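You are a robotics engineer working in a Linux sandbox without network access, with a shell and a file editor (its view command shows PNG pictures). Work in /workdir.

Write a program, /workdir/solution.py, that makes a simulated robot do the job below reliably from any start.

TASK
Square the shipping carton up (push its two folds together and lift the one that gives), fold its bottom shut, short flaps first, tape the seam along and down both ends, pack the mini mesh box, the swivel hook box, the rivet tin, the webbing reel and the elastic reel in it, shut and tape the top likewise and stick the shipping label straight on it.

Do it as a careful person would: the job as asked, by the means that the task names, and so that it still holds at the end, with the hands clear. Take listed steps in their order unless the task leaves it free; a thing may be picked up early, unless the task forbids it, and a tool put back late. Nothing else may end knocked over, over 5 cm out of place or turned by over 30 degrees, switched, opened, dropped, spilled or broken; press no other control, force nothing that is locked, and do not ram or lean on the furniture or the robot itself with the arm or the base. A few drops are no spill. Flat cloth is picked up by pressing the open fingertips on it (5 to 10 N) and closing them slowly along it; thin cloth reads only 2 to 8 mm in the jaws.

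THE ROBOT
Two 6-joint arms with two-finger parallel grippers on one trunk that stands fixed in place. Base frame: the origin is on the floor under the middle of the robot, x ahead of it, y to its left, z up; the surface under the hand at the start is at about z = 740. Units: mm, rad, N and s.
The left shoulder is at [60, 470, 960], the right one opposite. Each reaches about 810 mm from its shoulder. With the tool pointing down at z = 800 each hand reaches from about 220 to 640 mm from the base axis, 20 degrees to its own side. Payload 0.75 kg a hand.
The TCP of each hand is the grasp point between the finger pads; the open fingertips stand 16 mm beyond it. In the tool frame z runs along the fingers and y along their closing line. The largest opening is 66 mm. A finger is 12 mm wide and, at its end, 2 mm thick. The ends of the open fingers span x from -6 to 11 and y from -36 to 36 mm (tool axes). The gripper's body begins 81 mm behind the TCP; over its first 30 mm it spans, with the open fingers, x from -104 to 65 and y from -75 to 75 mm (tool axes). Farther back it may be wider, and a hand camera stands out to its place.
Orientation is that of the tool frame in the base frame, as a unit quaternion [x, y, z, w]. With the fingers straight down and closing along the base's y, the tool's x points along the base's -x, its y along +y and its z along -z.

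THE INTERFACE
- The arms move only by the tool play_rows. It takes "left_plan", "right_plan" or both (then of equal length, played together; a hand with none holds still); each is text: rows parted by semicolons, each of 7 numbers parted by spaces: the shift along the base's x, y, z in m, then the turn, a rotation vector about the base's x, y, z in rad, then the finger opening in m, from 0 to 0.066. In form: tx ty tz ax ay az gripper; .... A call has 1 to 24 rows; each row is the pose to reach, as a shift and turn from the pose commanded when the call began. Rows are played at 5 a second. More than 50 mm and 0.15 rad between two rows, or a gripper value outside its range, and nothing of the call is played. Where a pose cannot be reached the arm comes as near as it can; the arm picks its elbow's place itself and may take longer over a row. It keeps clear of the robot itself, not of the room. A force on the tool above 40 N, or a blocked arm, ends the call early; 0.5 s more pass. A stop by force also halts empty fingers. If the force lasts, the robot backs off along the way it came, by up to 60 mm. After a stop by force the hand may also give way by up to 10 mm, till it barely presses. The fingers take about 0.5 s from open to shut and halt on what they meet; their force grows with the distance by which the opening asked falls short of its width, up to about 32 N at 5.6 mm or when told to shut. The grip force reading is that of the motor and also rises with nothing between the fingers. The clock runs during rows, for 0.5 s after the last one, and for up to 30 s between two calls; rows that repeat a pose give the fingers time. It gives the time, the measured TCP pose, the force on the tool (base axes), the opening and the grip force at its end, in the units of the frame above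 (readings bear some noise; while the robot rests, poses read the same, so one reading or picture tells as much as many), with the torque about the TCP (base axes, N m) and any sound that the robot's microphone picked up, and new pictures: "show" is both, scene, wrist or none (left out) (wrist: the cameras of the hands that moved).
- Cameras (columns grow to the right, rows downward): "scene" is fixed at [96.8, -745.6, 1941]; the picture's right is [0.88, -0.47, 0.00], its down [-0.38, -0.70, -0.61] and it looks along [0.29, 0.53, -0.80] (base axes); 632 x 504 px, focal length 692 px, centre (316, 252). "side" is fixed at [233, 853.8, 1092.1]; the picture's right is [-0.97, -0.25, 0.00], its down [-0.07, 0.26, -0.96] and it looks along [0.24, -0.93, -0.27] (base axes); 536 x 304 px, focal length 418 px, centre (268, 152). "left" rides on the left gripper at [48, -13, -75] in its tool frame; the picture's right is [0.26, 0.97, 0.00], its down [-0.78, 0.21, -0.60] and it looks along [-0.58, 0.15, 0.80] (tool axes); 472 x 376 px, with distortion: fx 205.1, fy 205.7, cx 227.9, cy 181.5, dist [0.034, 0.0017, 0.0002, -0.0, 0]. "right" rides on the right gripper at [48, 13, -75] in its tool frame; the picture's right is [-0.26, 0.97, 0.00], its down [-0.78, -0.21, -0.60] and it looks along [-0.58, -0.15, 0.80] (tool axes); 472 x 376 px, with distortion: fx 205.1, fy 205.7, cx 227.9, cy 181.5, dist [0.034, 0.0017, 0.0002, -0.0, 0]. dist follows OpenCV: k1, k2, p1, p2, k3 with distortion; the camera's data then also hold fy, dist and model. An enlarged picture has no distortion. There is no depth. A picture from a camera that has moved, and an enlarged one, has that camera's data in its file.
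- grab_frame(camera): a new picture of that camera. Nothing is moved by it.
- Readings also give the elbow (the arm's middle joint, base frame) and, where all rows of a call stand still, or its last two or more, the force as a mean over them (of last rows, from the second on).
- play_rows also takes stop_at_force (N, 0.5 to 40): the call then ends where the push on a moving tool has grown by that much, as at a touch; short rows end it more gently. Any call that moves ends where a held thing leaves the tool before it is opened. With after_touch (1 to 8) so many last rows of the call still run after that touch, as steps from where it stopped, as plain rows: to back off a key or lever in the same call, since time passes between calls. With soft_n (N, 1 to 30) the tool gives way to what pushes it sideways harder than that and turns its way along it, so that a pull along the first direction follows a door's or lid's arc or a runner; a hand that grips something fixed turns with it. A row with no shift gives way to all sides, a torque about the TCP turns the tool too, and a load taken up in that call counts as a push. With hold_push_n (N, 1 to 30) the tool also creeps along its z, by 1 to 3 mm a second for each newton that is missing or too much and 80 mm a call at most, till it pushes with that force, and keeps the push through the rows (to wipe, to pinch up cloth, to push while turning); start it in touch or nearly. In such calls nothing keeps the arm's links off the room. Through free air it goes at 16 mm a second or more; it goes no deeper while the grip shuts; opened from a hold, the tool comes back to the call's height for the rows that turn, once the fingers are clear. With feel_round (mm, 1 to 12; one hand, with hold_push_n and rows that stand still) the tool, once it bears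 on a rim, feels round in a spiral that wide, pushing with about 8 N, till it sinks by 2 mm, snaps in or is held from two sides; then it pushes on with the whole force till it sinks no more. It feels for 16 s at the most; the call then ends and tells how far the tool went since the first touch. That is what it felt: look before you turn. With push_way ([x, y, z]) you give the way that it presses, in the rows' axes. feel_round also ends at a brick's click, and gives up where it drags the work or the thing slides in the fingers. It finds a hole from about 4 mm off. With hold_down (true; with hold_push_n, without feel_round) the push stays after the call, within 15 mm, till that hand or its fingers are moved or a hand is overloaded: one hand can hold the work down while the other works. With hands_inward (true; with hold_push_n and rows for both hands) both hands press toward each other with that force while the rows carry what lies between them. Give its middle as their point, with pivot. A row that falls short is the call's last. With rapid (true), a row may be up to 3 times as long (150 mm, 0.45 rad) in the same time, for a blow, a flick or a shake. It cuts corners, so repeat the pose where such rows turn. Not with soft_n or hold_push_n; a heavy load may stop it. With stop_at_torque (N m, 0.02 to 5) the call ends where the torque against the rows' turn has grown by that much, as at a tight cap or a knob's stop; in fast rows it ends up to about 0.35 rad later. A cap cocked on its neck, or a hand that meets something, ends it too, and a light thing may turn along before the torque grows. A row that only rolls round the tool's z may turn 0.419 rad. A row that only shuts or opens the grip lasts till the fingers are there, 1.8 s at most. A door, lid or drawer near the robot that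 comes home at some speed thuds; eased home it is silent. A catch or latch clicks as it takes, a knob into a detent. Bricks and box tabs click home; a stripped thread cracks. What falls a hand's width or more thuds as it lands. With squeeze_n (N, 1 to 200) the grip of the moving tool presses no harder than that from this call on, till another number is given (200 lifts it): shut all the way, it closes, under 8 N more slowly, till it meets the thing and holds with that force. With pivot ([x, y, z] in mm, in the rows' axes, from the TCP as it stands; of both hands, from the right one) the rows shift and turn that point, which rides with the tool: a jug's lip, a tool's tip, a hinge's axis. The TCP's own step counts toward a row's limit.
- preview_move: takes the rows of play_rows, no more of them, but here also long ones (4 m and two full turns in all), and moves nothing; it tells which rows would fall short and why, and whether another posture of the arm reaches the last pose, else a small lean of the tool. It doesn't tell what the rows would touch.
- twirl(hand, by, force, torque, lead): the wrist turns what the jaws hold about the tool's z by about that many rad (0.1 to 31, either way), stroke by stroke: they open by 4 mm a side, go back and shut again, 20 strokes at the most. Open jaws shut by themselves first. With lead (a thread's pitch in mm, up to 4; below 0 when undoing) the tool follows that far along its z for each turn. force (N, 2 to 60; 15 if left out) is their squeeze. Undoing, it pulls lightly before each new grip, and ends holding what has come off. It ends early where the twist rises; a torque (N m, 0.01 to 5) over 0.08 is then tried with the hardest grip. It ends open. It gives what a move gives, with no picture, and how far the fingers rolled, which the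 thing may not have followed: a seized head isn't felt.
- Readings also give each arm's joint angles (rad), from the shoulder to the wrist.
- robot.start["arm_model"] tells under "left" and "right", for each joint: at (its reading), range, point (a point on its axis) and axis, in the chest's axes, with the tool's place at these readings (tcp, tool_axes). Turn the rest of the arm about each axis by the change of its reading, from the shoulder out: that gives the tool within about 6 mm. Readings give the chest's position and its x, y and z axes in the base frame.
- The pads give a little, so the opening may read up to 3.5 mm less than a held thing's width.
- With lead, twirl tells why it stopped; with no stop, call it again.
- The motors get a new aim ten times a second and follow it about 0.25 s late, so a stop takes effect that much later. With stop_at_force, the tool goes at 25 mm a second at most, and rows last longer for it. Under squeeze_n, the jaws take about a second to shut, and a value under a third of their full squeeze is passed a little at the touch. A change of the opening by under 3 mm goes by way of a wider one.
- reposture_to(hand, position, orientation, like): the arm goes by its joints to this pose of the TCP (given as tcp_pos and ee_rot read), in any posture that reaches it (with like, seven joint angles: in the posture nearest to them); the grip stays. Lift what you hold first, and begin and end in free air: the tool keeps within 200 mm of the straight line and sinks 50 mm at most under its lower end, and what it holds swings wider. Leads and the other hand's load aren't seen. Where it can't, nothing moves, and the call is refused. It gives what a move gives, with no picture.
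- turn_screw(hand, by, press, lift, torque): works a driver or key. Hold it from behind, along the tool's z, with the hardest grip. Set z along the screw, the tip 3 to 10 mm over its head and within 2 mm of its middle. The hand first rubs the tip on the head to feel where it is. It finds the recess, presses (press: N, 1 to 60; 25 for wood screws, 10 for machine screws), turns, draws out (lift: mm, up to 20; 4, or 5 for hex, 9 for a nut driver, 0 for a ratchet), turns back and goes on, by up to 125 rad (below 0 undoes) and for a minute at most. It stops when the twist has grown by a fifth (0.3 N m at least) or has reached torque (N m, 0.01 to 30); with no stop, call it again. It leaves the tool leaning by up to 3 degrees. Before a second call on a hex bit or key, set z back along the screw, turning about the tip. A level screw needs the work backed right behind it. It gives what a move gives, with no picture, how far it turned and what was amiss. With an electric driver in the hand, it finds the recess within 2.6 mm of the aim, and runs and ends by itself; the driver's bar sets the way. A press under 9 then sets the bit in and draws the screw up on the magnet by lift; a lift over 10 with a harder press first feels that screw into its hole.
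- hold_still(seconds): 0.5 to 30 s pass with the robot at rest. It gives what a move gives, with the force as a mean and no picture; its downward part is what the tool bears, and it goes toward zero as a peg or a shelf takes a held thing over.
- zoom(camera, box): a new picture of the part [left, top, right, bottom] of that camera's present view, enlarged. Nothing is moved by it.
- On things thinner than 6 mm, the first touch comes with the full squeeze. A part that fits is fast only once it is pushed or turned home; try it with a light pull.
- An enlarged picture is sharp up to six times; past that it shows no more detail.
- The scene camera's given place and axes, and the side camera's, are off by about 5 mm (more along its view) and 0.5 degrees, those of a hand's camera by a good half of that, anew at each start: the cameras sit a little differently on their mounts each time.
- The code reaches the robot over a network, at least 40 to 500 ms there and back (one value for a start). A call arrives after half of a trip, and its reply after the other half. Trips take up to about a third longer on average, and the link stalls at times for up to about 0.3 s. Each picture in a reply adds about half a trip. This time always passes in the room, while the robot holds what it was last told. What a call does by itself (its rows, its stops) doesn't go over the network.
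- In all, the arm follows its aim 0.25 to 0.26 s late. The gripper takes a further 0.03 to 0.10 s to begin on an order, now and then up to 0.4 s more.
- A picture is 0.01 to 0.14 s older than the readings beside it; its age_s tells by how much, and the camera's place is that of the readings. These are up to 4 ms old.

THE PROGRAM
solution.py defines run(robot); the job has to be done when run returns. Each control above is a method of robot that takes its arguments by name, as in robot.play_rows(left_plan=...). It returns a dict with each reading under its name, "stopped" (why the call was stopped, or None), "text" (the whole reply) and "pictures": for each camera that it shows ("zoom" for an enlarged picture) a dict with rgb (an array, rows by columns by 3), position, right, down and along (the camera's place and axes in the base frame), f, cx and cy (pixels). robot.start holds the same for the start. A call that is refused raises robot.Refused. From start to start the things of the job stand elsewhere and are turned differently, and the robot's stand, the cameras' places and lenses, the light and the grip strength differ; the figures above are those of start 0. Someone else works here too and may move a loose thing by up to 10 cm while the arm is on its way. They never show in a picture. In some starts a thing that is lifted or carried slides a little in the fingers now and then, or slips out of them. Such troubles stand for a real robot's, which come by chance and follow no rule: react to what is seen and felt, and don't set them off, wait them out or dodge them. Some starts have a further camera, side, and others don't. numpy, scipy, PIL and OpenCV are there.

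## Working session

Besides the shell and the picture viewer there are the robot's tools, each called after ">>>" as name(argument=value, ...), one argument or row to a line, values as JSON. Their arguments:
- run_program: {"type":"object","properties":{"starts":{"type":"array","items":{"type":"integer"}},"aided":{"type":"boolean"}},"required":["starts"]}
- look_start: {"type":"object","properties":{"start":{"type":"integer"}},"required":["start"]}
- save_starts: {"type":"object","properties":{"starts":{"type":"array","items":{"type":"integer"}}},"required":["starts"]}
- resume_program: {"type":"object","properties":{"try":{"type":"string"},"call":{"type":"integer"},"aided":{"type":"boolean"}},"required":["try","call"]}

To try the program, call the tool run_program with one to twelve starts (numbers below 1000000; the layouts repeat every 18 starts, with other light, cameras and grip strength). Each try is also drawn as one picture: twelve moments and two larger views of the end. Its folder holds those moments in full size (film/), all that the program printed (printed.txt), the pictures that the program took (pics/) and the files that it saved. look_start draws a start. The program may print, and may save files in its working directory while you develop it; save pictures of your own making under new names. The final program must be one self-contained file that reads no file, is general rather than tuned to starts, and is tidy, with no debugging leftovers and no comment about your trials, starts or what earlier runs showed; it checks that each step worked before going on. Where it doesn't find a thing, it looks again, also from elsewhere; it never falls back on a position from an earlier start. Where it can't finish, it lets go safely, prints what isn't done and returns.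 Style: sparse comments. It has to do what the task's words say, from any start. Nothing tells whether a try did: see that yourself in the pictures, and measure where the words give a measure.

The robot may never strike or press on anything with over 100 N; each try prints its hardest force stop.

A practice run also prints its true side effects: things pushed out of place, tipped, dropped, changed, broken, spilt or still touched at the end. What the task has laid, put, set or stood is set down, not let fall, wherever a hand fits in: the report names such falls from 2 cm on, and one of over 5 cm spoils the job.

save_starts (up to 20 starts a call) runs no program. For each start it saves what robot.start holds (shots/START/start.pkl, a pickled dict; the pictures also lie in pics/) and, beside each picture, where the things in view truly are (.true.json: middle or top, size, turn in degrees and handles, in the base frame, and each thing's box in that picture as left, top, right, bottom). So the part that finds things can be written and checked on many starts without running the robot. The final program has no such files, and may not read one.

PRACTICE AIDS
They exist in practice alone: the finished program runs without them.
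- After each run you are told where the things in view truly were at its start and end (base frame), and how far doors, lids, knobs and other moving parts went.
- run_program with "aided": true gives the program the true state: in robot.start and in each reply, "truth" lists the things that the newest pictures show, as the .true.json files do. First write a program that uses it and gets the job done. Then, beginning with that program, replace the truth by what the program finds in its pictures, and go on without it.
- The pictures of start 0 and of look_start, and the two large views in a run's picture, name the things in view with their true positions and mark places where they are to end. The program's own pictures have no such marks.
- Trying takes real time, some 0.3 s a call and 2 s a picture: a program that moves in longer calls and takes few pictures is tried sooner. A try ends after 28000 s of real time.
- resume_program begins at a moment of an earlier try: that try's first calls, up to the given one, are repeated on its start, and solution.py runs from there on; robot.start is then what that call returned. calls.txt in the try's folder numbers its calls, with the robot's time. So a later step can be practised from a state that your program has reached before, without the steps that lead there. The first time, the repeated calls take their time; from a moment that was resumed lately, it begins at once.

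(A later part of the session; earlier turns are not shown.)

```bash
cd /workdir && cat src/c_shapes.py src/d_sight.py src/e_find.py
```

```text
# ---------------------------------------------------------------- what the things look like

COLOURS = dict(white=((.1, 9), (-.1, .12), (-.1, .15)), blue=((-9, 9), (-9, -.1), (-9, -.2)),
               orange=((-9, 9), (.25, 9), (.05, 9)), dark=((-9, -.5), (-.2, .15), (-.2, .15)),
               grey=((-1, .2), (-.15, .06), (-.15, .06)), card=((-.5, .5), (.18, .35), (.23, .4)))
FAINT = 99


def cut(a, b, n):
    p = a + np.arange(n + 1)[:, None] / n * (b - a)
    return np.stack([p[:-1], p[1:]], 1)


def line(*points, gap=15):
    """The way through these points, cut into short edges."""
    return np.vstack([cut(a, b, 1 + int(norm(b - a) / gap)) for a, b in itertools.pairwise(np.array(points, float))])


def oblong(length, width, z, gap=15, trim=2):
    x, y = length / 2, width / 2
    return np.vstack([line([trim - x, s * y, z], [x - trim, s * y, z], gap=gap) for s in (1, -1)] +
                     [line([s * x, trim - y, z], [s * x, y - trim, z], gap=gap) for s in (1, -1)])


def circle(r, z, x=0, y=0, n=16):
    a = np.linspace(0, 2 * np.pi, n + 1)
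    return line(*np.c_[x + r * 1.013 * np.cos(a), y + r * 1.013 * np.sin(a), z + 0 * a], gap=99)


class Shape:
    """Edges, panels that hide them, spots of a known colour, and how far the edges may be off (mm)."""

    def __init__(self, edges, spots={}, panels=(), slack=.6):
        self.edges, self.panels = np.vstack(edges), panels
        self.slack = np.concatenate([s + np.zeros(len(e)) for e, s in zip(edges, slack if isinstance(slack, list) else
                                                                          itertools.repeat(slack))])
        self.spots = {colour: np.reshape(P, (-1, 3)) for colour, P in spots.items()}

    def moved(self, T):
        return Shape([apply(T, self.edges)], {colour: apply(T, P) for colour, P in self.spots.items()},
                     [(apply(T, p), T[:3, :3] @ a, T[:3, :3] @ b) for p, a, b in self.panels], self.slack)


def steady(shape):
    return lambda: shape


def merged(shapes):
    spots = {}
    for shape in shapes:
        for colour, P in shape.spots.items():
            spots.setdefault(colour, []).extend(P)
    return Shape([shape.edges for shape in shapes], spots, slack=[shape.slack for shape in shapes])


def carton(shear, left, near, right, far, below):
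    """The carton on end, from the middle between its upper short creases. The flaps' angles count inward."""
    side = np.array([np.sin(shear), np.cos(shear), 0])
    corners = [a * 120 * X + b * 85 * side for a, b in ((-1, 1), (-1, -1), (1, -1), (1, 1), (-1, 1))]
    edges, slack, panels = [], [], []
    for i, upper in enumerate((left, near, right, far)):
        along = unit(corners[i + 1] - corners[i])
        out, half = np.cross(along, Z), 46 + 4 * (i % 2)
        a, b = corners[i] + 2 * out - 46 * Z, corners[i + 1] + 2 * out - 46 * Z
        panels.append((a - half * Z, b - a, 2 * half * Z))
        edges.append(cut(a + out - 3 * along - 44 * Z, a + out - 3 * along + 44 * Z, 4))
        slack.append(2)
        for s, angle in ((1, upper), (-1, below)):
            p, q = a + s * half * Z + 2 * along, b + s * half * Z - 2 * along
            flap = 85 * (s * np.cos(angle) * Z - np.sin(angle) * out)
            panels.append((p, q - p, flap))
            edges += [cut(p + flap, q + flap, 8), cut(p, p + flap, 3), cut(q, q + flap, 3), cut(p, q, 8)]
            slack += [2, 2, 2, 2 if abs(angle) > .4 else FAINT]
    return Shape(edges, panels=panels, slack=slack)


def tube(angle):
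    """The carton lying on a long wall, from that wall's middle."""
    return carton(np.pi / 2 - angle, 0, 0, 0, 0, 0).moved(
        pose([85 * np.cos(angle), -46, 4 + 85 * np.sin(angle)], Rx(np.pi / 2)))


def flat_carton():
    edges = [line([-121, -128, 7], [-121, 128, 7], gap=25), line([291, -130, 12], [291, 130, 12], gap=25)]
    for s in (1, -1):
        edges += [line([-115, s * 132, 8], [42, s * 132, 14], gap=25), line([55, s * 136, 14], [285, s * 136, 14], gap=25)]
        edges += [line([u, s * 52, 14], [u, s * 128, 14], gap=20) for u in (46, 50.5)]
    return Shape(edges, dict(card=lattice([-105, -120, 12], [275, 120, 12], 100)[::2]), slack=1.5)


KIT = {'mini mesh box': (0, 90), 'swivel hook box': (-45, 5), 'rivet tin': (57, 5), 'webbing reel': (-50, -82),
       'elastic reel': (50, -82)}
SHAPES = {
    'flat carton': steady(flat_carton()), 'tube': tube, 'carton': carton,
    'mini mesh box': steady(Shape([oblong(150, 52, 36)], dict(blue=oblong(140, 44, 36, 40).mean(1)))),
    'swivel hook box': steady(Shape([oblong(75, 48, 26)], dict(white=oblong(63, 38, 26, 25).mean(1)))),
    'rivet tin': steady(Shape([circle(26, 24)], dict(orange=circle(16, 24, n=6)[:, 0]))),
    'webbing reel': steady(Shape([circle(28, 30)], dict(white=circle(21, 30, n=8)[:, 0]))),
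    'elastic reel': steady(Shape([circle(26, 42)], dict(white=circle(19, 42, n=8)[:, 0]))),
    'tray': steady(Shape([oblong(220, 270, 12, 30, 15)], dict(grey=oblong(200, 250, 4, 80).mean(1)), slack=2)),
    'fingers': steady(Shape([line(*np.multiply(ends, [1, s, 1]), gap=6) for s in (1, -1) for ends in (
        ([-.4, 33.2, 16], [7.4, 33.2, 16]), ([-2, 33.3, 14], [-11.3, 35.6, -16]), ([8.9, 36.4, 14], [15.5, 47.3, -16]))], slack=.1)),
    'label': steady(Shape([oblong(114, 76, 0)], dict(white=oblong(106, 68, 0, 30).mean(1)), slack=1)),
    'gun': steady(Shape([circle(53.8, 25, -106.8, 58.5, 20), circle(37, 25, -106.8, 58.5), circle(12.3, 25, n=8),
                         line([-285, 24, 16], [-175, 24, 16], gap=25), line([-285, 43, 16], [-175, 43, 16], gap=25)],
                        dict(blue=[[-107, 35, 25], [-107, 82, 25], [-200, 33, 17], [-240, 33, 17], [-280, 33, 17]],
                             orange=circle(46, 25, -106.8, 58.5, 8)[:, 0], dark=[0, 0, 25]), slack=[.6, .6, 1, 3, 3])),
}
SHAPES['kit'] = steady(merged([SHAPES['tray']()] + [SHAPES[n]().moved(pose([*p, 4])) for n, p in KIT.items()]))
HANDLE = pose([-205, 35, 0])
SHAPES['held gun'] = steady(SHAPES['gun']().moved(inv(HANDLE)))
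SWEEPS = {'tube': [(6, rad(np.arange(30, 130, 2)))],
          'carton': [(6, rad(np.arange(-14, 15, 2)))] + [(i, rad(np.arange(-60, 98, 3))) for i in (8, 10, 7, 9)],
          'held gun': [(4, rad(np.arange(-20, 21))), (5, rad(np.arange(-10, 11))), (0, np.arange(-24, 25, 2)),
                       (4, rad(np.arange(-20, 21)))]}


# ---------------------------------------------------------------- sight

def sample(image, uv):
    points = uv.reshape(-1, 2).astype(np.float32)
    padded = np.pad(points, ((0, 512 - len(points) % 512), (0, 0))).reshape(-1, 512, 2)
    return cv2.remap(image, padded, None, cv2.INTER_LINEAR).reshape(-1, *image.shape[2:])[:len(points)].reshape(
        *uv.shape[:-1], *image.shape[2:])


def blur(image, sigma):
    return cv2.GaussianBlur(image, (0, 0), sigma)


def nudge(v):
    return pose(v[:3], rot(v[3:6]))


class View:
    """A picture with its edges and colours, and the part of it that the arms leave free."""

    def __init__(self, camera, picture, q=None):
        self.camera, self.q, self.pose, self.rgb = camera, q, camera_pose(picture), picture['rgb']
        self.f = np.array([picture['f'], picture.get('fy', picture['f'])])
        self.centre = np.array([picture['cx'], picture['cy']]) - .5
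        self.bend = picture.get('dist', [0, 0])[:2]
        self.free = np.ones(self.rgb.shape[:2], np.uint8)
        mixed = blur(self.rgb.astype(np.float32), .7) @ np.float32([[.3, 1, 0], [.5, -1, 1], [.2, 0, -1]])
        light = np.percentile(mixed[..., 0], 75)
        self.tones = np.dstack([np.log((mixed[..., 0] + 4) / light), mixed[..., 1:] / (mixed[..., :1] + 10)])
        scale = np.float32([1, 2, 2]) / (blur(mixed[..., 0], 12)[..., None] + .5 * light)
        self.gx, self.gy = [cv2.Sobel(mixed, -1, *d, scale=1 / 8) * scale for d in ((1, 0), (0, 1))]
        self.maps = {}

    def project(self, C, P):
        d = (P - C[:3, 3]) @ C[:3, :3]
        x = d[..., :2] / np.maximum(d[..., 2:], 1)
        r = np.minimum((x * x).sum(-1, keepdims=True), 4)
        return np.clip(x * (1 + r * (self.bend[0] + r * self.bend[1])) * self.f + self.centre, -5e3, 5e3)

    def cover(self, C, P, pad):
        P = P[(P - C[:3, 3]) @ C[:3, 2] > 5]
        if len(P):
            hull = cv2.convexHull(self.project(C, P).astype(np.int32))
            width = 2 * pad * self.f[0] / max(np.median((P - C[:3, 3]) @ C[:3, 2]), 30)
            cv2.fillConvexPoly(self.free, hull, 0)
            cv2.polylines(self.free, [hull], True, 0, int(min(width, 200)) + 3)

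    def look_up(self, maps, uv, layer=0):
        high = np.array(self.free.shape[::-1]) - 1
        u, v = np.moveaxis(np.clip(uv + .5, 0, high).astype(np.int32), -1, 0)
        return maps[layer, v, u]

    def masked(self, image):
        return np.pad((image * self.free)[1:-1, 1:-1], 1)

    def edge_maps(self, reach):
        """For eight directions, how much each pixel speaks for an edge within this many pixels."""
        if not self.maps.get(0):
            across = [norm(self.gx * np.float32(np.cos(a)) + self.gy * np.float32(np.sin(a)), axis=2)
                      for a in np.arange(8) * np.pi / 8]
            pure = [np.maximum(across[i] - .8 * across[i - 4], 0) for i in range(8)]
            self.maps[0] = [s * s / (s * s + .03 ** 2) * self.free for s in pure]
        if reach not in self.maps:
            disc = cv2.getStructuringElement(cv2.MORPH_ELLIPSE, (2 * reach - 1,) * 2)
            near = [blur(cv2.dilate(s, disc), .4 + .4 * reach) for s in self.maps[0]]
            self.maps[reach] = np.array([self.masked(s - .2 - .5 * blur(s, 12)) for s in near])
        return self.maps[reach]

    def colour_map(self, colour):
        if colour not in self.maps:
            low, high = np.float32(COLOURS[colour]).T
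            miss = np.maximum(np.maximum(low - self.tones, self.tones - high), 0) / np.float32([.15, .05, .05])
            self.maps[colour] = self.masked(blur(np.exp(-.5 * (miss * miss).sum(2)), 1) - .5)[None]
        return self.maps[colour]

    def visible(self, C, shape):
        """Which of the shape's edges none of its own panels hides."""
        rays = shape.edges.mean(1) - C[:3, 3]
        clear = (rays @ C[:3, 2] > 30) & (shape.slack < FAINT)
        for corner, a, b in shape.panels:
            u, v, w = (rays @ inv(np.array([a, b, np.cross(a, b)]))).T
            u0, v0, w0 = (C[:3, 3] - corner) @ inv(np.array([a, b, np.cross(a, b)]))
            t = -w0 / np.where(w == 0, 1e-12, w)
            inside = np.maximum(np.abs(u0 + t * u - .5), np.abs(v0 + t * v - .5)) < .5
            clear &= ~(inside & (t > 0) & ((1 - t) * norm(rays, axis=1) > 8))
        return clear

    def measure(self, C, edges, reach):
        """For each edge, the nearest line in the picture within reach (pixels): its normal, a point and its strength."""
        ends = self.project(C, edges)
        along = ends[:, 1] - ends[:, 0]
        length = norm(along, axis=1) + 1e-6
        normal = along[:, ::-1] * [-1, 1] / length[:, None]
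        offsets = np.arange(-reach - 2, reach + 2.01, .5)
        uv = (ends[:, 0, None, None] + np.linspace(.1, .9, 7)[:, None, None] * along[:, None, None]
              + offsets[:, None] * normal[:, None, None])
        n = normal[:, None, None, None].astype(np.float32)
        profile = norm((sample(self.gx, uv) * n[..., 0] + sample(self.gy, uv) * n[..., 1]).mean(1), axis=2)
        peak = np.pad((profile[:, 1:-1] >= profile[:, 2:]) & (profile[:, 1:-1] >= profile[:, :-2]), ((0, 0), (1, 1)))
        worth = peak * profile / (profile + .08) * np.exp(-.5 * (offsets / reach) ** 2)
        best = worth.argmax(1)
        strength = (profile * peak)[np.arange(len(best)), best]
        mass = np.maximum(profile - .65 * strength[:, None], 0) * (np.abs(offsets - offsets[best, None]) < 1.6) + 1e-9
        points = ends.mean(1) + (mass @ offsets / mass.sum(1))[:, None] * normal
        free = self.look_up(self.masked(1)[None], ends).all(1) & (length > 1.5)
        return normal, points, strength, free


class Belief:
    """A Gaussian over named blocks of numbers."""

    def __init__(self):
        self.x, self.P, self.at = np.zeros(0), np.zeros((0, 0)), {}

    def __getitem__(self, name):
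        return self.x[self.at[name]]

    def put(self, name, mean, spread):
        if name not in self.at:
            self.at[name] = len(self.x) + np.arange(len(spread))
            self.x, self.P = np.pad(self.x, (0, len(spread))), np.pad(self.P, (0, len(spread)))
        i = self.at[name]
        self.x[i], self.P[i], self.P[:, i] = mean, 0, 0
        self.P[i, i] = np.square(spread) + 1e-8


class Eyes(Arms):
    """Finds things by their edges, and with them the errors of the joints' readings and of the cameras' mounts."""

    def __init__(self, robot):
        self.belief, self.base = Belief(), {}
        self.fixed = [c for c in ('scene', 'side') if c in robot.start['pictures']]
        for h in SIDE:
            self.belief.put(h + ' joints', 0, rad([.7, .7, .8, 1.8, 1.8, 1.8, 0, .12, .15, .5, .5, 0]))
            self.belief.put(h, 0, [2, 2, 3.5, *rad([.2] * 3)])
        for camera in self.fixed:
            self.belief.put(camera, 0, [4, 4, 7, *rad([.4] * 3)])
        super().__init__(robot)

    def error(self, h, q):
        offset, softness = self.belief[h + ' joints'].reshape(2, 6)
        return offset + softness * gravity(h, q)

    def expect(self, name, T, spread, extra=()):
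        """Begins a thing anew, about this pose; spread: its shifts, its turns and its further numbers."""
        self.base[name] = T
        self.belief.put(name, np.r_[np.zeros(6), extra], np.r_[spread[:3], rad(spread[3:])])

    def place(self, name, v=None):
        return self.base[name] @ nudge(self.belief[name] if v is None else v)

    def shape(self, name, v=None):
        v = self.belief[name] if v is None else v
        return SHAPES[name](*v[6:]).moved(self.place(name, v))

    def eye(self, view, jitter=np.zeros(6)):
        C = view.pose @ nudge(self.belief[view.camera] + jitter)
        if view.q is None:
            return C
        return fk(view.camera, view.q + self.error(view.camera, view.q)) @ inv(fk(view.camera, view.q)) @ C

    def view(self, camera, picture=None):
        if picture is None:
            picture = self.robot.grab_frame(camera=camera)['pictures'][camera]
        view = View(camera, picture, self.reading(camera) if camera in SIDE else None)
        C = self.eye(view)
        for h in SIDE:
            elbow, wrist, T = links(h, self.q(h))
            for s in (1, -1):
                view.cover(C, apply(T, (FINGER + Y * self.width(h) / 2) * [1, s, 1]), 3 if h == camera else 8)
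            if h != camera:
                for part in PALM_PARTS:
                    view.cover(C, apply(T, part), 10)
                for a, b in itertools.pairwise([shoulder(h) - 100 * Z, shoulder(h), elbow, wrist]):
                    view.cover(C, np.linspace(a, b, 9), 50)
        return view

    def rate(self, name, views, v, moves, step):
        """How well the thing fits the views after each of these moves on the table (x, y, turn)."""
        shape, middle = self.shape(name, v), self.place(name, v)[:3, 3]
        turns = Rotation.from_rotvec(moves[:, 2:] * Z).as_matrix().astype(np.float32)
        total = np.zeros(len(moves))
        for view in views:
            C = self.eye(view)
            edges, count = shape.edges[view.visible(C, shape)][::1 + (step > 8)], len(shape.edges) / (1 + (step > 8))
            reach = int(np.clip(.6 * step * view.f[0] / norm(middle - C[:3, 3]) + .5, 1, 8))
            for i in np.array_split(np.arange(len(moves)), len(moves) // 4000 + 1):
                def seen(P):
                    return view.project(C, (P - middle) @ turns[i].transpose(0, 2, 1) + middle + moves[i, None] * [1, 1, 0])
                a, b = seen(edges[:, 0]), seen(edges[:, 1])
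                layer = np.round(np.arctan2(b[..., 0] - a[..., 0], a[..., 1] - b[..., 1]) * 8 / np.pi).astype(int) % 8
                total[i] += view.look_up(view.edge_maps(reach), (a + b) / 2, layer).sum(1) / count
                for colour, P in shape.spots.items():
                    total[i] += view.look_up(view.colour_map(colour), seen(P)).mean(1) / len(shape.spots)
        return total

    def search(self, name, views, span, turn, bias=lambda places: 0):
        """The thing's numbers where it fits best, within span (mm) and turn (degrees) of where it is expected."""
        v, place = self.belief[name], self.place(name)
        radius = norm(self.shape(name).edges[..., :2] - place[:2, 3], axis=2).mean()
        step = np.clip((span * span * max(rad(turn) * radius, 20)) ** (1 / 3) / 14, 3, 14)
        ranges = np.array([span, span, rad(turn)])
        cell = np.array([1, 1, 1 / radius]) * (ranges > 0)
        moves = np.array(list(itertools.product(*[np.linspace(-r, r, 1 + 2 * int(r / (step * c + 1e-9) + .7))
                                                  for r, c in zip(ranges, cell)])))
        while True:
            worth = self.rate(name, views, v, moves, step) + bias(place[:2, 3] + moves[:, :2])
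            moves = moves[np.argsort(-worth)[:int(12 * step)]]
            if step < 2.5:
                break
            step /= 2
            moves = np.unique((moves[:, None] + lattice([-1] * 3, [1] * 3, 2) * cell * step).reshape(-1, 3).round(4), axis=0)
        T = inv(self.base[name]) @ pose(place[:3, 3] + moves[0] * [1, 1, 0], Rz(moves[0, 2]) @ place[:3, :3])
        return np.r_[T[:3, 3], rotvec(T), v[6:]]

    def scan(self, name, views, v, index, values):
        """The thing's numbers with the value for one of them that fits best."""
        trials = [np.where(np.arange(len(v)) == index, value, v) for value in values]
        return max(trials, key=lambda w: self.rate(name, views, w, np.zeros((1, 3)), 4)[0])

    def slopes(self, blocks, function):
        """The indices of these blocks' numbers and the function's slope along each."""
        index, x, now = np.concatenate([self.belief.at[b] for b in blocks]), self.belief.x, function()
        index, slopes = index[self.belief.P[index, index] > 2e-8], []
        for i in index:
            x[i] += 1e-5
            slopes.append((function() - now) / 1e-5)
            x[i] -= 1e-5
        return index, np.array(slopes).reshape(-1, *now.shape)

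    def fit(self, names, views, starts={}, reaches=(5, 3.5, 2.5, 1.5, 1.5)):
        """Corrects the belief by the things' edges; gives for each thing the share of them that was found."""
        belief = self.belief
        prior, firm = belief.x.copy(), inv(belief.P)
        for reach in reaches:
            shapes = {name: self.shape(name) for name in names}
            bends = {name: self.slopes([name], lambda: self.shape(name).edges.mean(1)) for name in names}
            rows = []
            for k, view in enumerate(views):
                C = self.eye(view, belief[k])
                index, sways = self.slopes([k, view.camera] + [view.camera + ' joints'] * (view.q is not None),
                                           lambda: self.eye(view, belief[k]) @ inv(C))
                for name, shape in shapes.items():
                    guess = self.shape(name, starts[view, name]) if (view, name) in starts else shape
                    normal, points, strength, use = view.measure(C, guess.edges, reach)
                    use &= view.visible(C, guess)
                    P = shape.edges.mean(1)
                    at = view.project(C, P)
                    slope = np.stack([((view.project(C, P + e) - at) * normal).sum(1) for e in np.eye(3)], 1)
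                    J = np.zeros((len(P), len(prior)))
                    J[:, index] = -np.einsum('kij,nj,ni->nk', sways[:, :3], np.c_[P, np.ones(len(P))], slope)
                    J[:, bends[name][0]] = np.einsum('kni,ni->nk', bends[name][1], slope)
                    noise = np.hypot(.5, shape.slack * norm(slope, axis=1))
                    table = np.c_[((points - at) * normal).sum(1), noise, strength, np.full(len(P), names.index(name)), J]
                    rows.append(table[use])
            rows, starts = np.vstack(rows), {}
            (miss, noise, strength, owner), J = rows[:, :4].T, rows[:, 4:]
            trust = weight = strength ** 2 / (strength ** 2 + .025 ** 2) / (2 * noise) ** 2
            for _ in range(5):
                H = firm + J.T @ (J * weight[:, None])
                change = np.linalg.solve(H, J.T @ (weight * miss) + firm @ (prior - belief.x))
                left = np.abs(miss - J @ change)
                weight = trust / (1 + (left / np.maximum(noise, reach / 3)) ** 2)
            belief.x += change
        belief.P = inv(H)
        good = (left < 1.5 * noise) & (strength > .015)
        return {name: good[owner == i].sum() / ((owner == i).sum() + 2) for i, name in enumerate(names)}

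    def attempt(self, names, views, least=.5, **options):
        """A fit that counts only where enough of the edges were found."""
        self.loosen(views)
        before = self.belief.x.copy(), self.belief.P.copy()
        shares = self.fit(names, views, **options)
        change = self.belief.x - before[0]
        if np.median(list(shares.values())) >= least and change @ np.linalg.solve(before[1], change) < 70:
            return shares
        self.belief.x, self.belief.P = before

    def loosen(self, views):
        for k, view in enumerate(views):
            self.belief.put(k, 0, np.array([.7, .7, .7, *rad([.15] * 3)]) * (view.q is not None))

    def sight_fingers(self, h, picture):
        """Takes the camera's seat on the hand from where the open fingers show."""
        view = View(h, picture)
        view.pose = self.mount[h]
        self.expect('fingers', np.eye(4), [0] * 6)
        return self.attempt(['fingers'], [view], .78, starts={(view, 'fingers'): self.search('fingers', [view], 9, 0)},
                            reaches=(8, 6, 4, 3, 2, 1.5, 1.5))

    def locate(self, name, views, span, turn, least=.5):
        """Searches the thing in each view by itself and fits it."""
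        return self.attempt([name], views, least, starts={(v, name): self.search(name, [v], span, turn) for v in views})


# ---------------------------------------------------------------- finding things

LOOSE = [30, 30, 0, 0, 0, 10]
LOOKS = [(0, 70, 400, 0), (-55, 55, 350, 30), (55, 55, 350, -30), (0, 50, 450, 0)]


class Finder(Eyes):
    """Chooses where to look from, and keeps the things found as obstacles."""

    def look(self, h, target, *how):
        T = self.viewpoint(h, target, *how)
        self.swing(h, T)
        self.go(h, T, 66, hold=1)
        return self.view(h)

    def middle(self, name):
        return self.shape(name).edges.mean((0, 1))

    def mind(self, name):
        T = self.place(name)
        P = apply(inv(T), self.shape(name).edges.reshape(-1, 3))
        low, high = np.r_[P.min(0)[:2], TABLE - T[2, 3]], P.max(0)
        self.obstacles[name] = T @ pose((low + high) / 2), (high - low) / 2 + (23 if name == 'label' else 3)

    def find(self, name, views, span=130, turn=45, spread=LOOSE, least=.5, bias=lambda places: 0):
        """Takes the thing's place anew from these views, within span (mm) and turn (degrees) of the last."""
        T, extra = self.place(name), self.belief[name][6:]
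        spread = [*spread, *[8] * len(extra)]
        self.expect(name, T, spread, extra)
        v = self.search(name, views, span, turn, bias) if span else self.belief[name]
        for index, values in SWEEPS.get(name, ()):
            v = self.scan(name, views, v, index, values)
        self.expect(name, self.place(name, v), spread, v[6:])
        if self.attempt([name], views, least):
            if span:
                self.mind(name)
            return True
        self.expect(name, T, spread, extra)
        return False

    def seek(self, name, h, looks=LOOKS, **options):
        """Finds the thing, looking from one place after another."""
        for how in looks:
            if self.find(name, [self.look(h, self.middle(name), *how)], **options):
                return
        raise Failed('the %s is not to be seen' % name)

    def discover(self, name, h, guess, span, turn, closeups):
        """Finds a thing for the first time, and trusts it once other views agree."""
        for how in [(-10 * SIDE[h], 70, 440, 0), *LOOKS[1:]]:
            self.expect(name, guess, LOOSE)
            if self.find(name, [self.look(h, guess[:3, 3], *how)], span, turn):
                agreed = [self.locate(name, [self.look(hand, self.middle(name), *near)], 40, 8) for hand, near in closeups]
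                if 2 * sum(map(bool, agreed)) >= len(agreed):
                    return self.mind(name)
        raise Failed('the %s is not to be seen' % name)

    def approach(self, name, paths, **options):
        """Brings the open hands to the first poses of paths(the thing's pose), and makes sure that it is still there."""
        for _ in range(4):
            before, ways = self.place(name), paths(self.place(name))
            for h, way in ways.items():
                self.swing(h, way[0], way[1:])
            self.move(**{h: way[0] for h, way in ways.items()}, **{'g' + h[0]: 66 for h in ways}, hold=1)
            if not self.find(name, [self.view(h) for h in ways], **options):
                self.seek(name, next(iter(ways)), **options)
            elif np.all(np.array(apart(before, self.place(name))) < [15, .15]):
                return paths(self.place(name))
        raise Failed('the %s does not stay in its place' % name)

    def feel(self, poses, depth=7):
        """Lowers the hands onto what lies at these poses; gives how much higher it is."""
        self.move(**{h: up(T, 12) for h, T in poses.items()}, step=15)
        self.settle(**{h: up(T, 12) for h, T in poses.items()})
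        self.move(**{h: up(T, -depth) for h, T in poses.items()}, step=6, press=poses)
        return {h: self.lag(h)[2] - depth for h in poses}
```

```bash
cd /workdir && cat src/f_carton.py
```

```text
# ---------------------------------------------------------------- the job

BENCH = flat(370, 0, rad(-35), 924)
RAISING = [(0, 0), (10, 0), (20, 0), (30, 0), (40, 0), (52, 10), (62, 30)]
# width, height, depth of the grip, tilt of the hand, and the place in the carton: along, across, floor
PACKING = {'swivel hook box': (48, 26, 18, 8, -26, -10, 748), 'rivet tin': (52, 24, 17, 8, 26, -10, 748),
           'mini mesh box': (52, 36, 22, 4, 0, 0, 744), 'webbing reel': (56, 30, 20, 8, 0, -31, 780),
           'elastic reel': (52, 42, 20, 0, 0, 31, 780)}
FLAPS = ('left', 'near', 'right', 'far')


def together(rows):
    """Turns a list of moves into one move along all of them."""
    return {key: [row[key] for row in rows] for key in rows[0]}


def corner(h, tilt, u, z):
    """The hand leaning outward, with the inner corner of its fingertips at u, z."""
    R = frame(lean(tilt, 90 - 90 * SIDE[h]), SIDE[h] * Y)
    return tips([u, 0, z] + 5 * R[:, 0], R)


def on_flap(K, h, angle, r, u, opening=0):
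    """The hand outside its long flap, r from the crease; open fingers straddle the flap."""
    normal = Rx(SIDE[h] * rad(angle)) @ Y * SIDE[h]
    p = [u, SIDE[h] * (87 - r * np.sin(rad(angle))) - opening / 2, 4 + r * np.cos(rad(angle))] + 2 * normal
    return K @ (touch(p, normal, lean(33, 0), Y) if h == 'left' else touch(p, normal, lean(42, 100), X))


def beside(K, z):
    """The left hand on the far flap, out of the tape gun's lane."""
    return K @ touch([10, 58, z], Z, lean(38, -80), Rz(rad(-80)) @ Y)


def handle(angle, x=-198):
    """The hand on the gun's handle, leaning toward the roller."""
    return pose([x, 33.5, 2], frame(lean(angle, 0), -Y))


def tipped(G, pitch, roll, lift=0):
    """The gun that lay at G, tipped up over the end of its roller."""
    R = G[:3, :3] @ Ry(rad(pitch)) @ Rx(rad(roll))
    return pose(apply(G, -29 * Z) + Z * (12 * np.sqrt(1 - R[2, 2] ** 2) + lift) + 29 * R[:, 2], R)


def gun_at(K, u, z, slant):
    """The gun on the seam's lane with its roller at u, z."""
    return K @ pose([u, 0, z], Ry(np.pi / 2 - rad(slant)) @ Rx(np.pi / 2))


def airway(G, K):
    return [shift(tipped(G, 68, 60, 60), -50 * X), gun_at(K, 230, 0, 10), gun_at(K, 170, -30, 0)]


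def within_reach(p, azimuth, tilt):
    """The left hand over p, tilted toward its camera's azimuth, and rolled as far as the arm's reach needs."""
    R = Rz(azimuth) @ frame(lean(tilt, 180), -Y)
    way = np.sign((shoulder('left') - p) @ R[:, 1])
    options = [tips(p, R @ Rx(way * rad(roll))) for roll in range(0, 40, 2)]
    return min(options, key=lambda T: max(stretch('left', T), 560))


def pinch(L, depth, skew):
    """The hand on the free end of the label at L."""
    return L @ tips([depth - 57, 0, 0], frame(lean(50, 0), -lean(140, 0)) @ Ry(rad(skew)))


class Job(Finder):
    def steps(self):
        return [('finding the things', self.survey), ('making room', self.make_room), ('squaring the carton', self.square),
                ('standing it on end', self.stand), ('folding the short bottom flaps', self.fold_short),
                ('folding the long bottom flaps', self.crack_long), ('taping the bottom', self.seal),
                ('turning the carton over', self.turn_over), ('spreading the long top flaps', self.spread_long),
                ('packing', self.pack), ('folding the short top flaps', self.fold_short),
                ('folding the long top flaps', self.gather_long), ('taping the top', self.seal),
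                ('labelling', self.label), ('putting the tray back', self.return_tray)]

    def survey(self):
        for h in SIDE:
            self.sight_fingers(h, self.robot.start['pictures'][h])
        self.obstacles['unseen'] = pose([500, 0, 0]), [400, 900, 835]
        self.swing('right', self.viewpoint('right', np.array([480, -350, 770]), 10, 70, 440))
        self.discover('kit', 'left', flat(530, 350, 0), 230, 180,
                      [('left', how) for how in ((-75, 50, 300, 40), (60, 50, 300, 0), (-10, 80, 280, -60))])
        self.discover('gun', 'right', flat(550, -420, 0, 769), 200, 60,
                      [('right', how) for how in ((75, 55, 300, -40), (-55, 55, 300, 0), (10, 85, 280, 60))])
        self.discover('label', 'right', flat(660, -370, 0, 815), 160, 60, [('right', (10, 50, 260, 0))])
        self.discover('flat carton', 'left', flat(410, 40, rad(-95)), 170, 40,
                      [('left', (-80, 55, 380, 0)), ('right', (80, 55, 380, 0)), ('right', (50, 65, 400, -50))])
        for camera in self.fixed:
            self.locate('flat carton', [self.view(camera)], 20, 3)
        del self.obstacles['unseen']
        self.home = {name: self.place(name) for name in ('kit', 'gun')}

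    def make_room(self):
        """Draws the tray within reach and out of the way, and the flat carton between the hands."""
        fold = max(apply(self.place('gun'), [-107, 58, 0])[1] + 122, -215)
        corners, items = lattice([-110, -135, 0], [110, 135, 0], 300), np.array([[*p, 0] for p in KIT.values()])

        def fits(T, spare):
            return (apply(T, corners)[:, 1].min() > fold + 440 + spare
                    and norm((apply(T, items) - shoulder('left'))[:, :2], axis=1).max() < 570 - 2 * spare)

        for _ in range(4):
            if fits(self.place('kit'), 0):
                break
            goals = [shift(self.place('kit'), d) for d in sorted(lattice([-300, 0, 0], [0, 250, 0], 10), key=norm)]
            self.slide('kit', next(T for T in goals if fits(T, 20)))
        self.drag_carton(flat(385, fold + 290, -np.pi / 2))

    def rim_grip(self, T, goal):
        """The grip on the tray's rim from which it follows best."""
        way = unit(goal[:3, 3] - T[:3, 3]) @ T[:3, :3]
        grips = [(normal * reach + np.cross(Z, normal) * t, normal) for axis, reach, half in ((X, 108, 105), (Y, 133, 80))
                 for normal in (axis, -axis) for t in np.linspace(-half, half, 9)]
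        others = [box for name, box in self.obstacles.items() if 'carton' in name]
        for p, normal in sorted(grips, key=lambda g: abs(np.cross(g[0], way)[2]) + 70 * (g[0] @ way < 0)):
            if any(clearance(apply(M, [p + Z * 3]), box) < 18 for M in (T, goal) for box in others):
                continue
            options = [tips(p + Z * 3, frame(-Z - .36 * normal, s * normal)) for s in (1, -1)]
            G = max(options, key=lambda G: comfort('left', [up(T @ G, 70), T @ G, goal @ G]))
            path = [up(T @ G, 70), T @ G, goal @ G]
            if comfort('left', path) > .12 and max(stretch('left', M) for M in path) < 570 and all(
                    clearance(apply(M, PALM), box) > 10 for M in path for name, box in self.obstacles.items()):
                return G
        raise Failed('the tray cannot be gripped')

    def slide(self, name, goal):
        def paths(T):
            G = self.rim_grip(T, goal)
            return dict(left=[up(T @ G, 70), T @ G, goal @ G])

        above, start, end = self.approach(name, paths)['left']
        self.go('left', above, 18)
        z = self.feel(dict(left=start))['left'] + 2
        self.go('left', up(start, z), step=6, press=SIDE)
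        self.go('left', grip=0, hold=5, squeeze_n=14, press=SIDE)
        self.go('left', up(end, z), step=10, turn=.03, press=SIDE)
        self.go('left', self.tcp('left'), press=SIDE)
        self.go('left', grip=16, hold=2, squeeze_n=200, press=SIDE)
        self.go('left', back(self.tcp('left'), 70))
        self.expect(name, goal, LOOSE)
        self.seek(name, 'left', span=200, turn=45)

    def drag_carton(self, goal):
        def paths(C):
            stops = [up(C, 110)] + [blend(C, goal, t) for t in (0, .33, .67, 1)] + [up(goal, 110)]
            return {h: easiest(h, [[M @ touch([u, 0, 12], Z, lean(tilt, 90 - 60 * SIDE[h]), SIDE[h] * Y) for M in stops]
                                   for tilt in (10, 20, 0, 30)]) for h, u in (('left', -60), ('right', 230))}

        for _ in range(3):
            if np.all(np.array(apart(self.place('flat carton'), goal)) < [12, .06]):
                return
            ways, down = self.approach('flat carton', paths), dict(fl=-4 * Z, fr=-4 * Z, hold_push_n=4, push_way=[0, 0, -1])
            self.move(**{h: up(way[1], 5) for h, way in ways.items()}, gl=0, gr=0, step=25)
            self.move(hold=6, **down)
            self.move(**{h: [up(T, (self.tcp(h) - way[1])[2, 3]) for T in way[2:5]] for h, way in ways.items()}, step=10, **down)
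            self.move(**{h: up(self.tcp(h), 110) for h in SIDE}, fl=0, fr=0)
            self.move(gl=66, gr=66, hold=1)
            self.expect('flat carton', goal, LOOSE)
            if not self.find('flat carton', [self.view(h) for h in SIDE]):
                self.seek('flat carton', 'right')

    def square(self):
        for height in (6.3, 4.5, 8, 6.3, 3, 9.5):
            if self.open_up(height):
                break
        else:
            raise Failed('the carton does not open')
        self.seek('tube', 'right', [(20, 40, 400, 0), *LOOKS], span=50, turn=15)

    def open_up(self, height):
        """Pushes the folds together, the right fingertips this far off the table, and lifts the right fold over the left."""
        def resting(h, tilt, u, z=0):
            return corner(h, tilt, u, 10 * np.sin(rad(tilt)) + z)

        ways = self.approach('flat carton', lambda C: {h: [up(C @ resting(h, tilt, u), 90), C @ resting(h, tilt, u)]
                                                       for h, tilt, u in (('left', 20, -130), ('right', 18, 300))})
        C = self.place('flat carton')
        end, u = flat(380, -55, -np.pi / 2), C[:3, 0]
        self.move(**{h: up(way[1], 50) for h, way in ways.items()}, gl=0, gr=0)
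        table = self.feel({h: way[1] for h, way in ways.items()})

        def stop(C, tilt, z=0):
            return up(C @ resting('left', tilt, -130, z), table['left'])

        def pusher(u, z=0):
            return up(C @ resting('right', 18, u, height + z), table['right'])

        def ridge(C, angle, tilt):
            return up(C @ corner('right', tilt, 110 + 170 * np.cos(rad(angle)), 4 + 168 * np.sin(rad(angle))), table['right'])

        def pinched(C, angle, tilt, z=0):
            across = C[:3, :3] @ unit([240 + 170 * np.cos(rad(angle)), 0, 168 * np.sin(rad(angle))])
            return dict(left=stop(C, tilt, z), right=ridge(C, angle, 18 + .2 * angle),
                        fl=8.5 * across if z else 8.5 * C[:3, 0] - 4 * Z, fr=-8.5 * across)

        self.move(left=stop(C, 20), right=pusher(300), fl=-4 * Z, step=6)
        self.settle(right=pusher(300), tol=.8)
        self.move(right=pusher(274), step=6, press=SIDE)
        self.move(right=pusher(280), fl=16 * u - 6 * Z, fr=-16 * u)
        self.move(right=pusher(276, 35), fl=11 * u - 6 * Z, fr=-11 * u, step=6)
        self.move(**together([pinched(C, 30, 24), pinched(C, 45, 28)]), step=12)
        span = apply(self.tcp('right'), TIP) - apply(self.tcp('left'), TIP)
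        if not 345 < norm(span) < 403:
            self.move(right=[pusher(285, 40), pusher(290)], fl=4 * u - 4 * Z, fr=-4 * u, step=12)
            self.move(left=stop(C, 20, 3), right=pusher(305), fl=0, fr=0, step=10, press=SIDE)
            self.move(**{h: way[0] for h, way in ways.items()})
            return False
        self.move(**together([pinched(blend(C, end, t), 45, 28, 3) for t in (0, .33, .67, 1)] + [pinched(end, 45, 30)]), step=15)
        self.move(**together([pinched(end, 60, 38), pinched(end, 75, 45), pinched(end, 88, 48)]), step=12)

        def bearing(slant, force):
            return end[:3, :3] @ lean(slant, 180) * force

        self.move(left=stop(end, 48, 3), right=ridge(end, 92, 30), fl=0, fr=bearing(25, 13), press=SIDE)
        self.move(left=[shift(stop(end, 48, 20), 40 * Y), shift(stop(end, 20, 150), 170 * Y)])
        self.move(right=[ridge(end, angle, 20) for angle in (105, 125, 146)], fr=[bearing(20, 10), bearing(10, 7), bearing(0, 6)],
                  step=12)
        self.wait(10)
        self.move(right=[ridge(end, angle, 20) for angle in (130, 115, 100)] + [end @ corner('right', 20, 130, 210)],
                  fr=[bearing(10, 4), bearing(15, 3), bearing(15, 1), 0 * Z], step=15)
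        self.move(right=end @ corner('right', 20, 190, 250))
        del self.obstacles['flat carton']
        self.expect('tube', shift(end, 10 * Y), LOOSE + [8], [np.pi / 2])
        self.mind('tube')
        return True

    def wait(self, seconds):
        self.last = self.robot.hold_still(seconds=seconds)

    def stand(self):
        """Takes the carton by its end walls, turns its bottom up and sets it on the bench."""
        C, angle = self.place('tube'), self.belief['tube'][6]
        first = C @ pose([104 / np.tan(angle), 0, 108])
        upright, last = C @ pose([0, 21, 150]), BENCH @ pose([0, 21, -46])

        def holding(M, turn, gap=0):
            out = (122 + min(gap, 16)) * X
            poses = dict(left=M @ pose(R=Rx(rad(90 - turn))) @ touch(-out, -X, lean(75 - turn / 6, 0), Y),
                         right=M @ touch(out, X, lean(60, 180 - 35 * (heading(M) - heading(C))), Y))
            return {h: back(T, max(gap - 16, 0)) for h, T in poses.items()}

        path = []
        for turn in range(0, 91, 15):
            M = blend(first, upright, turn / 90)
            M[2, 3] = TABLE + 136 * np.sin(rad(turn)) + 108 * np.cos(rad(turn)) + 15
            path.append(holding(M, turn))
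        path += [holding(blend(upright, up(last, 12), t), 90) for t in (.25, .5, .75, 1)]
        for h in SIDE:
            self.swing(h, holding(up(first, 90), 0, 45)[h], [holding(first, 0, 22)[h]] + [row[h] for row in path])
        self.move(**holding(first, 0, 22), gl=66, gr=0)
        self.settle(**holding(first, 0, 22))
        self.move(**holding(first, 0, 4), step=10)
        self.clasp([holding(first, 0)], hold=6)
        self.clasp(path, step=20)
        self.clasp([holding(up(last, -6), 90)], step=5)
        self.move(**holding(up(last, -2), 90, 16), fl=0, fr=0, step=8)
        self.move(**holding(up(last, 50), 90, 70))
        del self.obstacles['tube']
        self.expect('carton', BENCH, LOOSE + [8] * 6, np.zeros(6))
        self.mind('carton')
        self.see_carton()

    def clasp(self, rows, force=5, **options):
        """Moves both hands while they press toward each other."""
        inward = [force * unit(apply(row['right'], TIP) - apply(row['left'], TIP)) for row in rows]
        self.move(**together(rows), fl=inward, fr=[-f for f in inward], hold_push_n=force, hands_inward=True, **options)

    def see_carton(self, hands=SIDE, **flaps):
        """Finds the carton's pose and gives it with the flaps' angles (degrees); flaps: the angles to expect."""
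        for flap, angle in flaps.items():
            self.belief.x[self.belief.at['carton'][7 + FLAPS.index(flap)]] = rad(angle)
        self.mind('carton')
        views = [self.look(h, self.place('carton')[:3, 3], -60 * SIDE[h], 55, 340, 0) for h in hands]
        if not self.find('carton', views, 40, 12):
            self.seek('carton', 'right', span=110, turn=30)
        return self.place('carton'), dict(zip(FLAPS, deg(self.belief['carton'][7:])))

    def fold_short(self):
        for h in ('right', 'left'):
            for _ in range(3):
                self.bend_short(self.place('carton'), h)
                if self.see_carton(**{h: 84})[1][h] > 80:
                    break

    def bend_short(self, K, h):
        """Bends a short flap far in, so that it stays level, while the other hand backs the opposite wall."""
        other, u = OTHER[h], SIDE[h] * K[:3, 0]

        def poke(h, x, z, y):
            return K @ tips([-SIDE[h] * (122 - x), y, z], Rx(rad(20)) @ frame(lean(8, 90 - 90 * SIDE[h]), -X))

        def backing(gap, z=-16):
            return poke(other, -10 - gap, z, 10) if h == 'left' else K @ touch([-124 - gap, 0, z], -X, lean(33, 0), Y)

        fold = [poke(h, *p) for p in ((-30, 108, 10), (-30, 60, 8), (-6, 60, 8), (20, 55, 8), (44, 46, 12), (46, 22, 26),
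                                      (38, 0, 32), (31, -49, 32))]
        aside = backing(25, 60 if h == 'left' else 110)
        self.swing(other, aside, [backing(0)])
        self.swing(h, fold[0], fold[1:])
        self.move(gl=60 * (h == 'right'), gr=0, hold=2)
        self.move(**{h: fold[1], other: backing(20)})
        self.settle(**{h: fold[1], other: backing(20)})
        self.move(**{h: fold[2], other: backing(0)}, step=10, press=SIDE)
        self.move(**{h: fold[3:5], 'f' + h[0]: [5 * u, 6 * u], 'f' + other[0]: -4 * u}, step=8, press=SIDE)
        self.move(**{h: fold[5:]}, fl=0, fr=0, step=10, press=SIDE)
        self.wait(10)
        self.go(h, [poke(h, 42, 0, 32), poke(h, 42, 30, 32)], step=6)
        self.move(**{h: [poke(h, 42, 60, 32), poke(h, 0, 110, 32)], other: [backing(20), aside]}, step=30)

    def crack_long(self):
        """Breaks the creases of the long flaps in turn, each against the other hand."""
        K = self.place('carton')
        v = K[:3, 1]

        def near(*angles, r=70):
            return [on_flap(K, 'right', angle, r, -20) for angle in angles]

        def far(*angles, r=64):
            return [on_flap(K, 'left', angle, r, -20, 54) for angle in angles]

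        def off(poses, gap):
            return shift(poses[0], gap * v)

        self.swing('right', off(near(0, r=110), -18), near(0, 55))
        self.swing('left', off(far(0, r=126), 14), far(0, r=36) + far(50))
        self.move(gl=54, gr=0, hold=2)
        self.move(left=off(far(0, r=36), 14), right=off(near(0), -18))
        self.settle(left=off(far(0, r=36), 14), right=off(near(0), -18))
        self.move(left=far(0, r=36), right=near(0), step=8, press=SIDE)
        self.move(right=near(20), fl=-8 * v, step=8, press=SIDE)
        self.move(right=near(40, 55), fl=-3 * v, step=8, press=SIDE)
        self.move(right=near(40, 15) + [off(near(0, r=60), -15), off(near(0, r=-12), -15)] + near(0, r=-12), fl=0, step=15,
                  press=SIDE)
        self.move(left=[off(far(0, r=36), 8), off(far(0), 8)] + far(0), step=12, press=SIDE)
        self.move(left=far(20), fl=-7 * v, step=8, press=SIDE)
        self.move(left=far(40, 50), fl=-4 * v, step=8, press=SIDE)
        self.move(left=far(40, 10), fl=0, step=15, press=SIDE)
        self.move(left=far(10, r=125), right=[off(near(0, r=-12), -15), off(near(0, r=70), -30)])
        self.check_long(20)

    def gather_long(self):
        """Pushes both spread flaps in at once, so that the carton stays in its place."""
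        K, flaps = self.place('carton'), deg(self.belief['carton'][[8, 10]])
        arcs = {h: [on_flap(K, h, a, 64, 30) for a in np.linspace(angle, 65, 6)] for h, angle in zip(('right', 'left'), flaps)}
        aside = {h: shift(arc[0], 28 * SIDE[h] * K[:3, 1]) for h, arc in arcs.items()}
        for h in SIDE:
            self.swing(h, up(aside[h], 90), [aside[h]] + arcs[h])
        self.move(**aside, gl=0, gr=0)
        self.settle(**aside)
        self.move(**arcs, step=10, press=SIDE)
        self.wait(3)
        self.move(**{h: arc[4:1:-1] + [up(arc[2], 60)] for h, arc in arcs.items()}, step=15)
        self.check_long(15)

    def check_long(self, expected):
        if min(self.see_carton(near=expected, far=expected)[1][flap] for flap in ('near', 'far')) < 3:
            raise Failed('a long flap has not folded')

    def shut_long(self):
        """Folds the long flaps down and leaves the left hand on both."""
        K, (near, far) = self.place('carton'), np.minimum(deg(self.belief['carton'][[8, 10]]), 70)
        right = [on_flap(K, 'right', a, 62, 30) for a in np.linspace(near - 15, 90, 6)]
        left = [on_flap(K, 'left', a, 63, -20, 54) for a in np.linspace(far - 12, 90, 6)]
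        above = up(left[0], 60)
        self.swing('left', above, left + [beside(K, 35), beside(K, 5)])
        self.swing('right', back(right[0], 60), right)
        self.move(right=right[0], gl=54, gr=0)
        self.settle(right=right[0])
        self.move(right=right[1:], step=10, press=SIDE)
        self.move(fr=-5 * Z)
        self.move(left=left[0], step=15)
        self.move(left=left[1:], step=10, press=SIDE)
        self.move(fl=-7 * Z)
        self.move(right=back(right[-1], 100), fr=0)
        K, flaps = self.see_carton(['right'], near=90, far=90)
        if min(flaps['near'], flaps['far']) < 78:
            raise Failed('the long flaps do not shut')
        return K

    def turn_over(self):
        """Pinches the long walls and turns the carton between the hands."""
        K = self.place('carton')

        def holding(turn, z, gap=0):
            M, tilt = up(blend(K, BENCH, turn / 180), z - K[2, 3]), rad(np.interp(turn, [0, 90, 180], [30, 20, -35]))
            R = Ry(-rad(turn)) @ frame([0, -np.cos(tilt), -np.sin(tilt)], -X)
            return dict(left=M @ touch((89 + gap) * Y, Y, R[:, 2], R[:, 1]),
                        right=M @ touch(-(89 + gap) * Y, -Y, lean(55, 125), Rz(rad(125)) @ Y))

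        path = [holding(0, 875), holding(15, 890)] + [holding(turn, 925) for turn in range(30, 151, 15)]
        path += [holding(165, 875), holding(180, 850), holding(180, 822)]
        for h in SIDE:
            self.swing(h, holding(0, 960, 50)[h], [holding(0, 854, 20)[h]] + [row[h] for row in path])
        self.move(**holding(0, 854, 20), gl=66, gr=0)
        self.settle(**holding(0, 854, 20))
        self.move(**holding(0, 854, 3), step=10)
        self.clasp([holding(0, 854)], hold=6)
        self.clasp(path, step=25, turn=.14)
        self.clasp([holding(180, 811)], step=5)
        self.move(**holding(180, 815, 25), fl=0, fr=0, step=12)
        self.move(**holding(180, 970, 50))
        self.expect('carton', up(BENCH, -83), LOOSE + [8] * 6, [0, 0, 0, 0, 0, np.pi / 2])
        self.see_carton()

    def spread_long(self):
        """Bends the long flaps outward to let the hand in."""
        K = self.place('carton')
        v = K[:3, 1]

        def inside(h, angle, r=70, gap=0):
            normal = Rx(-SIDE[h] * rad(angle)) @ Y * -SIDE[h]
            p = [0, SIDE[h] * (87 + r * np.sin(rad(angle))), 4 + r * np.cos(rad(angle))] + (2 + gap) * normal
            return K @ touch(p, normal, lean(20 * (h == 'left'), 0), SIDE[h] * Y)

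        def bend(h):
            out, own, other = SIDE[h] * v, 'f' + h[0], 'f' + OTHER[h][0]
            self.go(h, inside(h, 0, 70, 14), step=15)
            self.move(**{h: inside(h, 0), other: -3 * Z}, step=6, press=SIDE)
            self.move(**{h: [inside(h, 10), inside(h, 20)], own: 6 * out, other: -5 * out - 4 * Z}, step=6, press=SIDE)
            self.move(**{h: [inside(h, a) for a in (40, 60, 80)], own: [f * out - 2 * Z for f in (2, 1, 0)],
                         other: -2 * out - 4 * Z}, step=8, press=SIDE)
            self.wait(5)
            self.move(**{h: [inside(h, 60), inside(h, 45)]}, fl=0, fr=0, step=10, press=SIDE)

        self.swing('right', inside('right', 0, 120, -4), [inside('right', 0), inside('right', 80)])
        self.move(right=inside('right', 0, 100, -4), gr=60)
        self.settle(right=inside('right', 0, 100, -4))
        self.move(right=inside('right', 0, 15, -4), step=15)
        self.move(gr=0, hold=4, press=SIDE)
        self.swing('left', inside('left', 0, 110), [inside('left', 0), inside('left', 80)])
        self.move(left=inside('left', 0, 100, 14), gl=0)
        self.settle(left=inside('left', 0, 100, 14))
        bend('left')
        self.move(gr=60, hold=3)
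        self.move(right=inside('right', 0, 105, -4))
        self.move(left=[inside('left', *p) for p in ((45, 70, 12), (0, 10, 12), (0, -12, 12), (0, -12, 2))], step=12, press=SIDE)
        self.move(right=inside('right', 0, 105, 14), gr=0, hold=2)
        bend('right')
        self.move(left=[inside('left', 0, 0, 8), inside('left', 0, 120, -20)], right=up(self.goal['right'], 70))
        flaps = self.see_carton(near=-40, far=-40)[1]
        if max(flaps['near'], flaps['far']) > -25:
            raise Failed('a long flap stays in the way')
```

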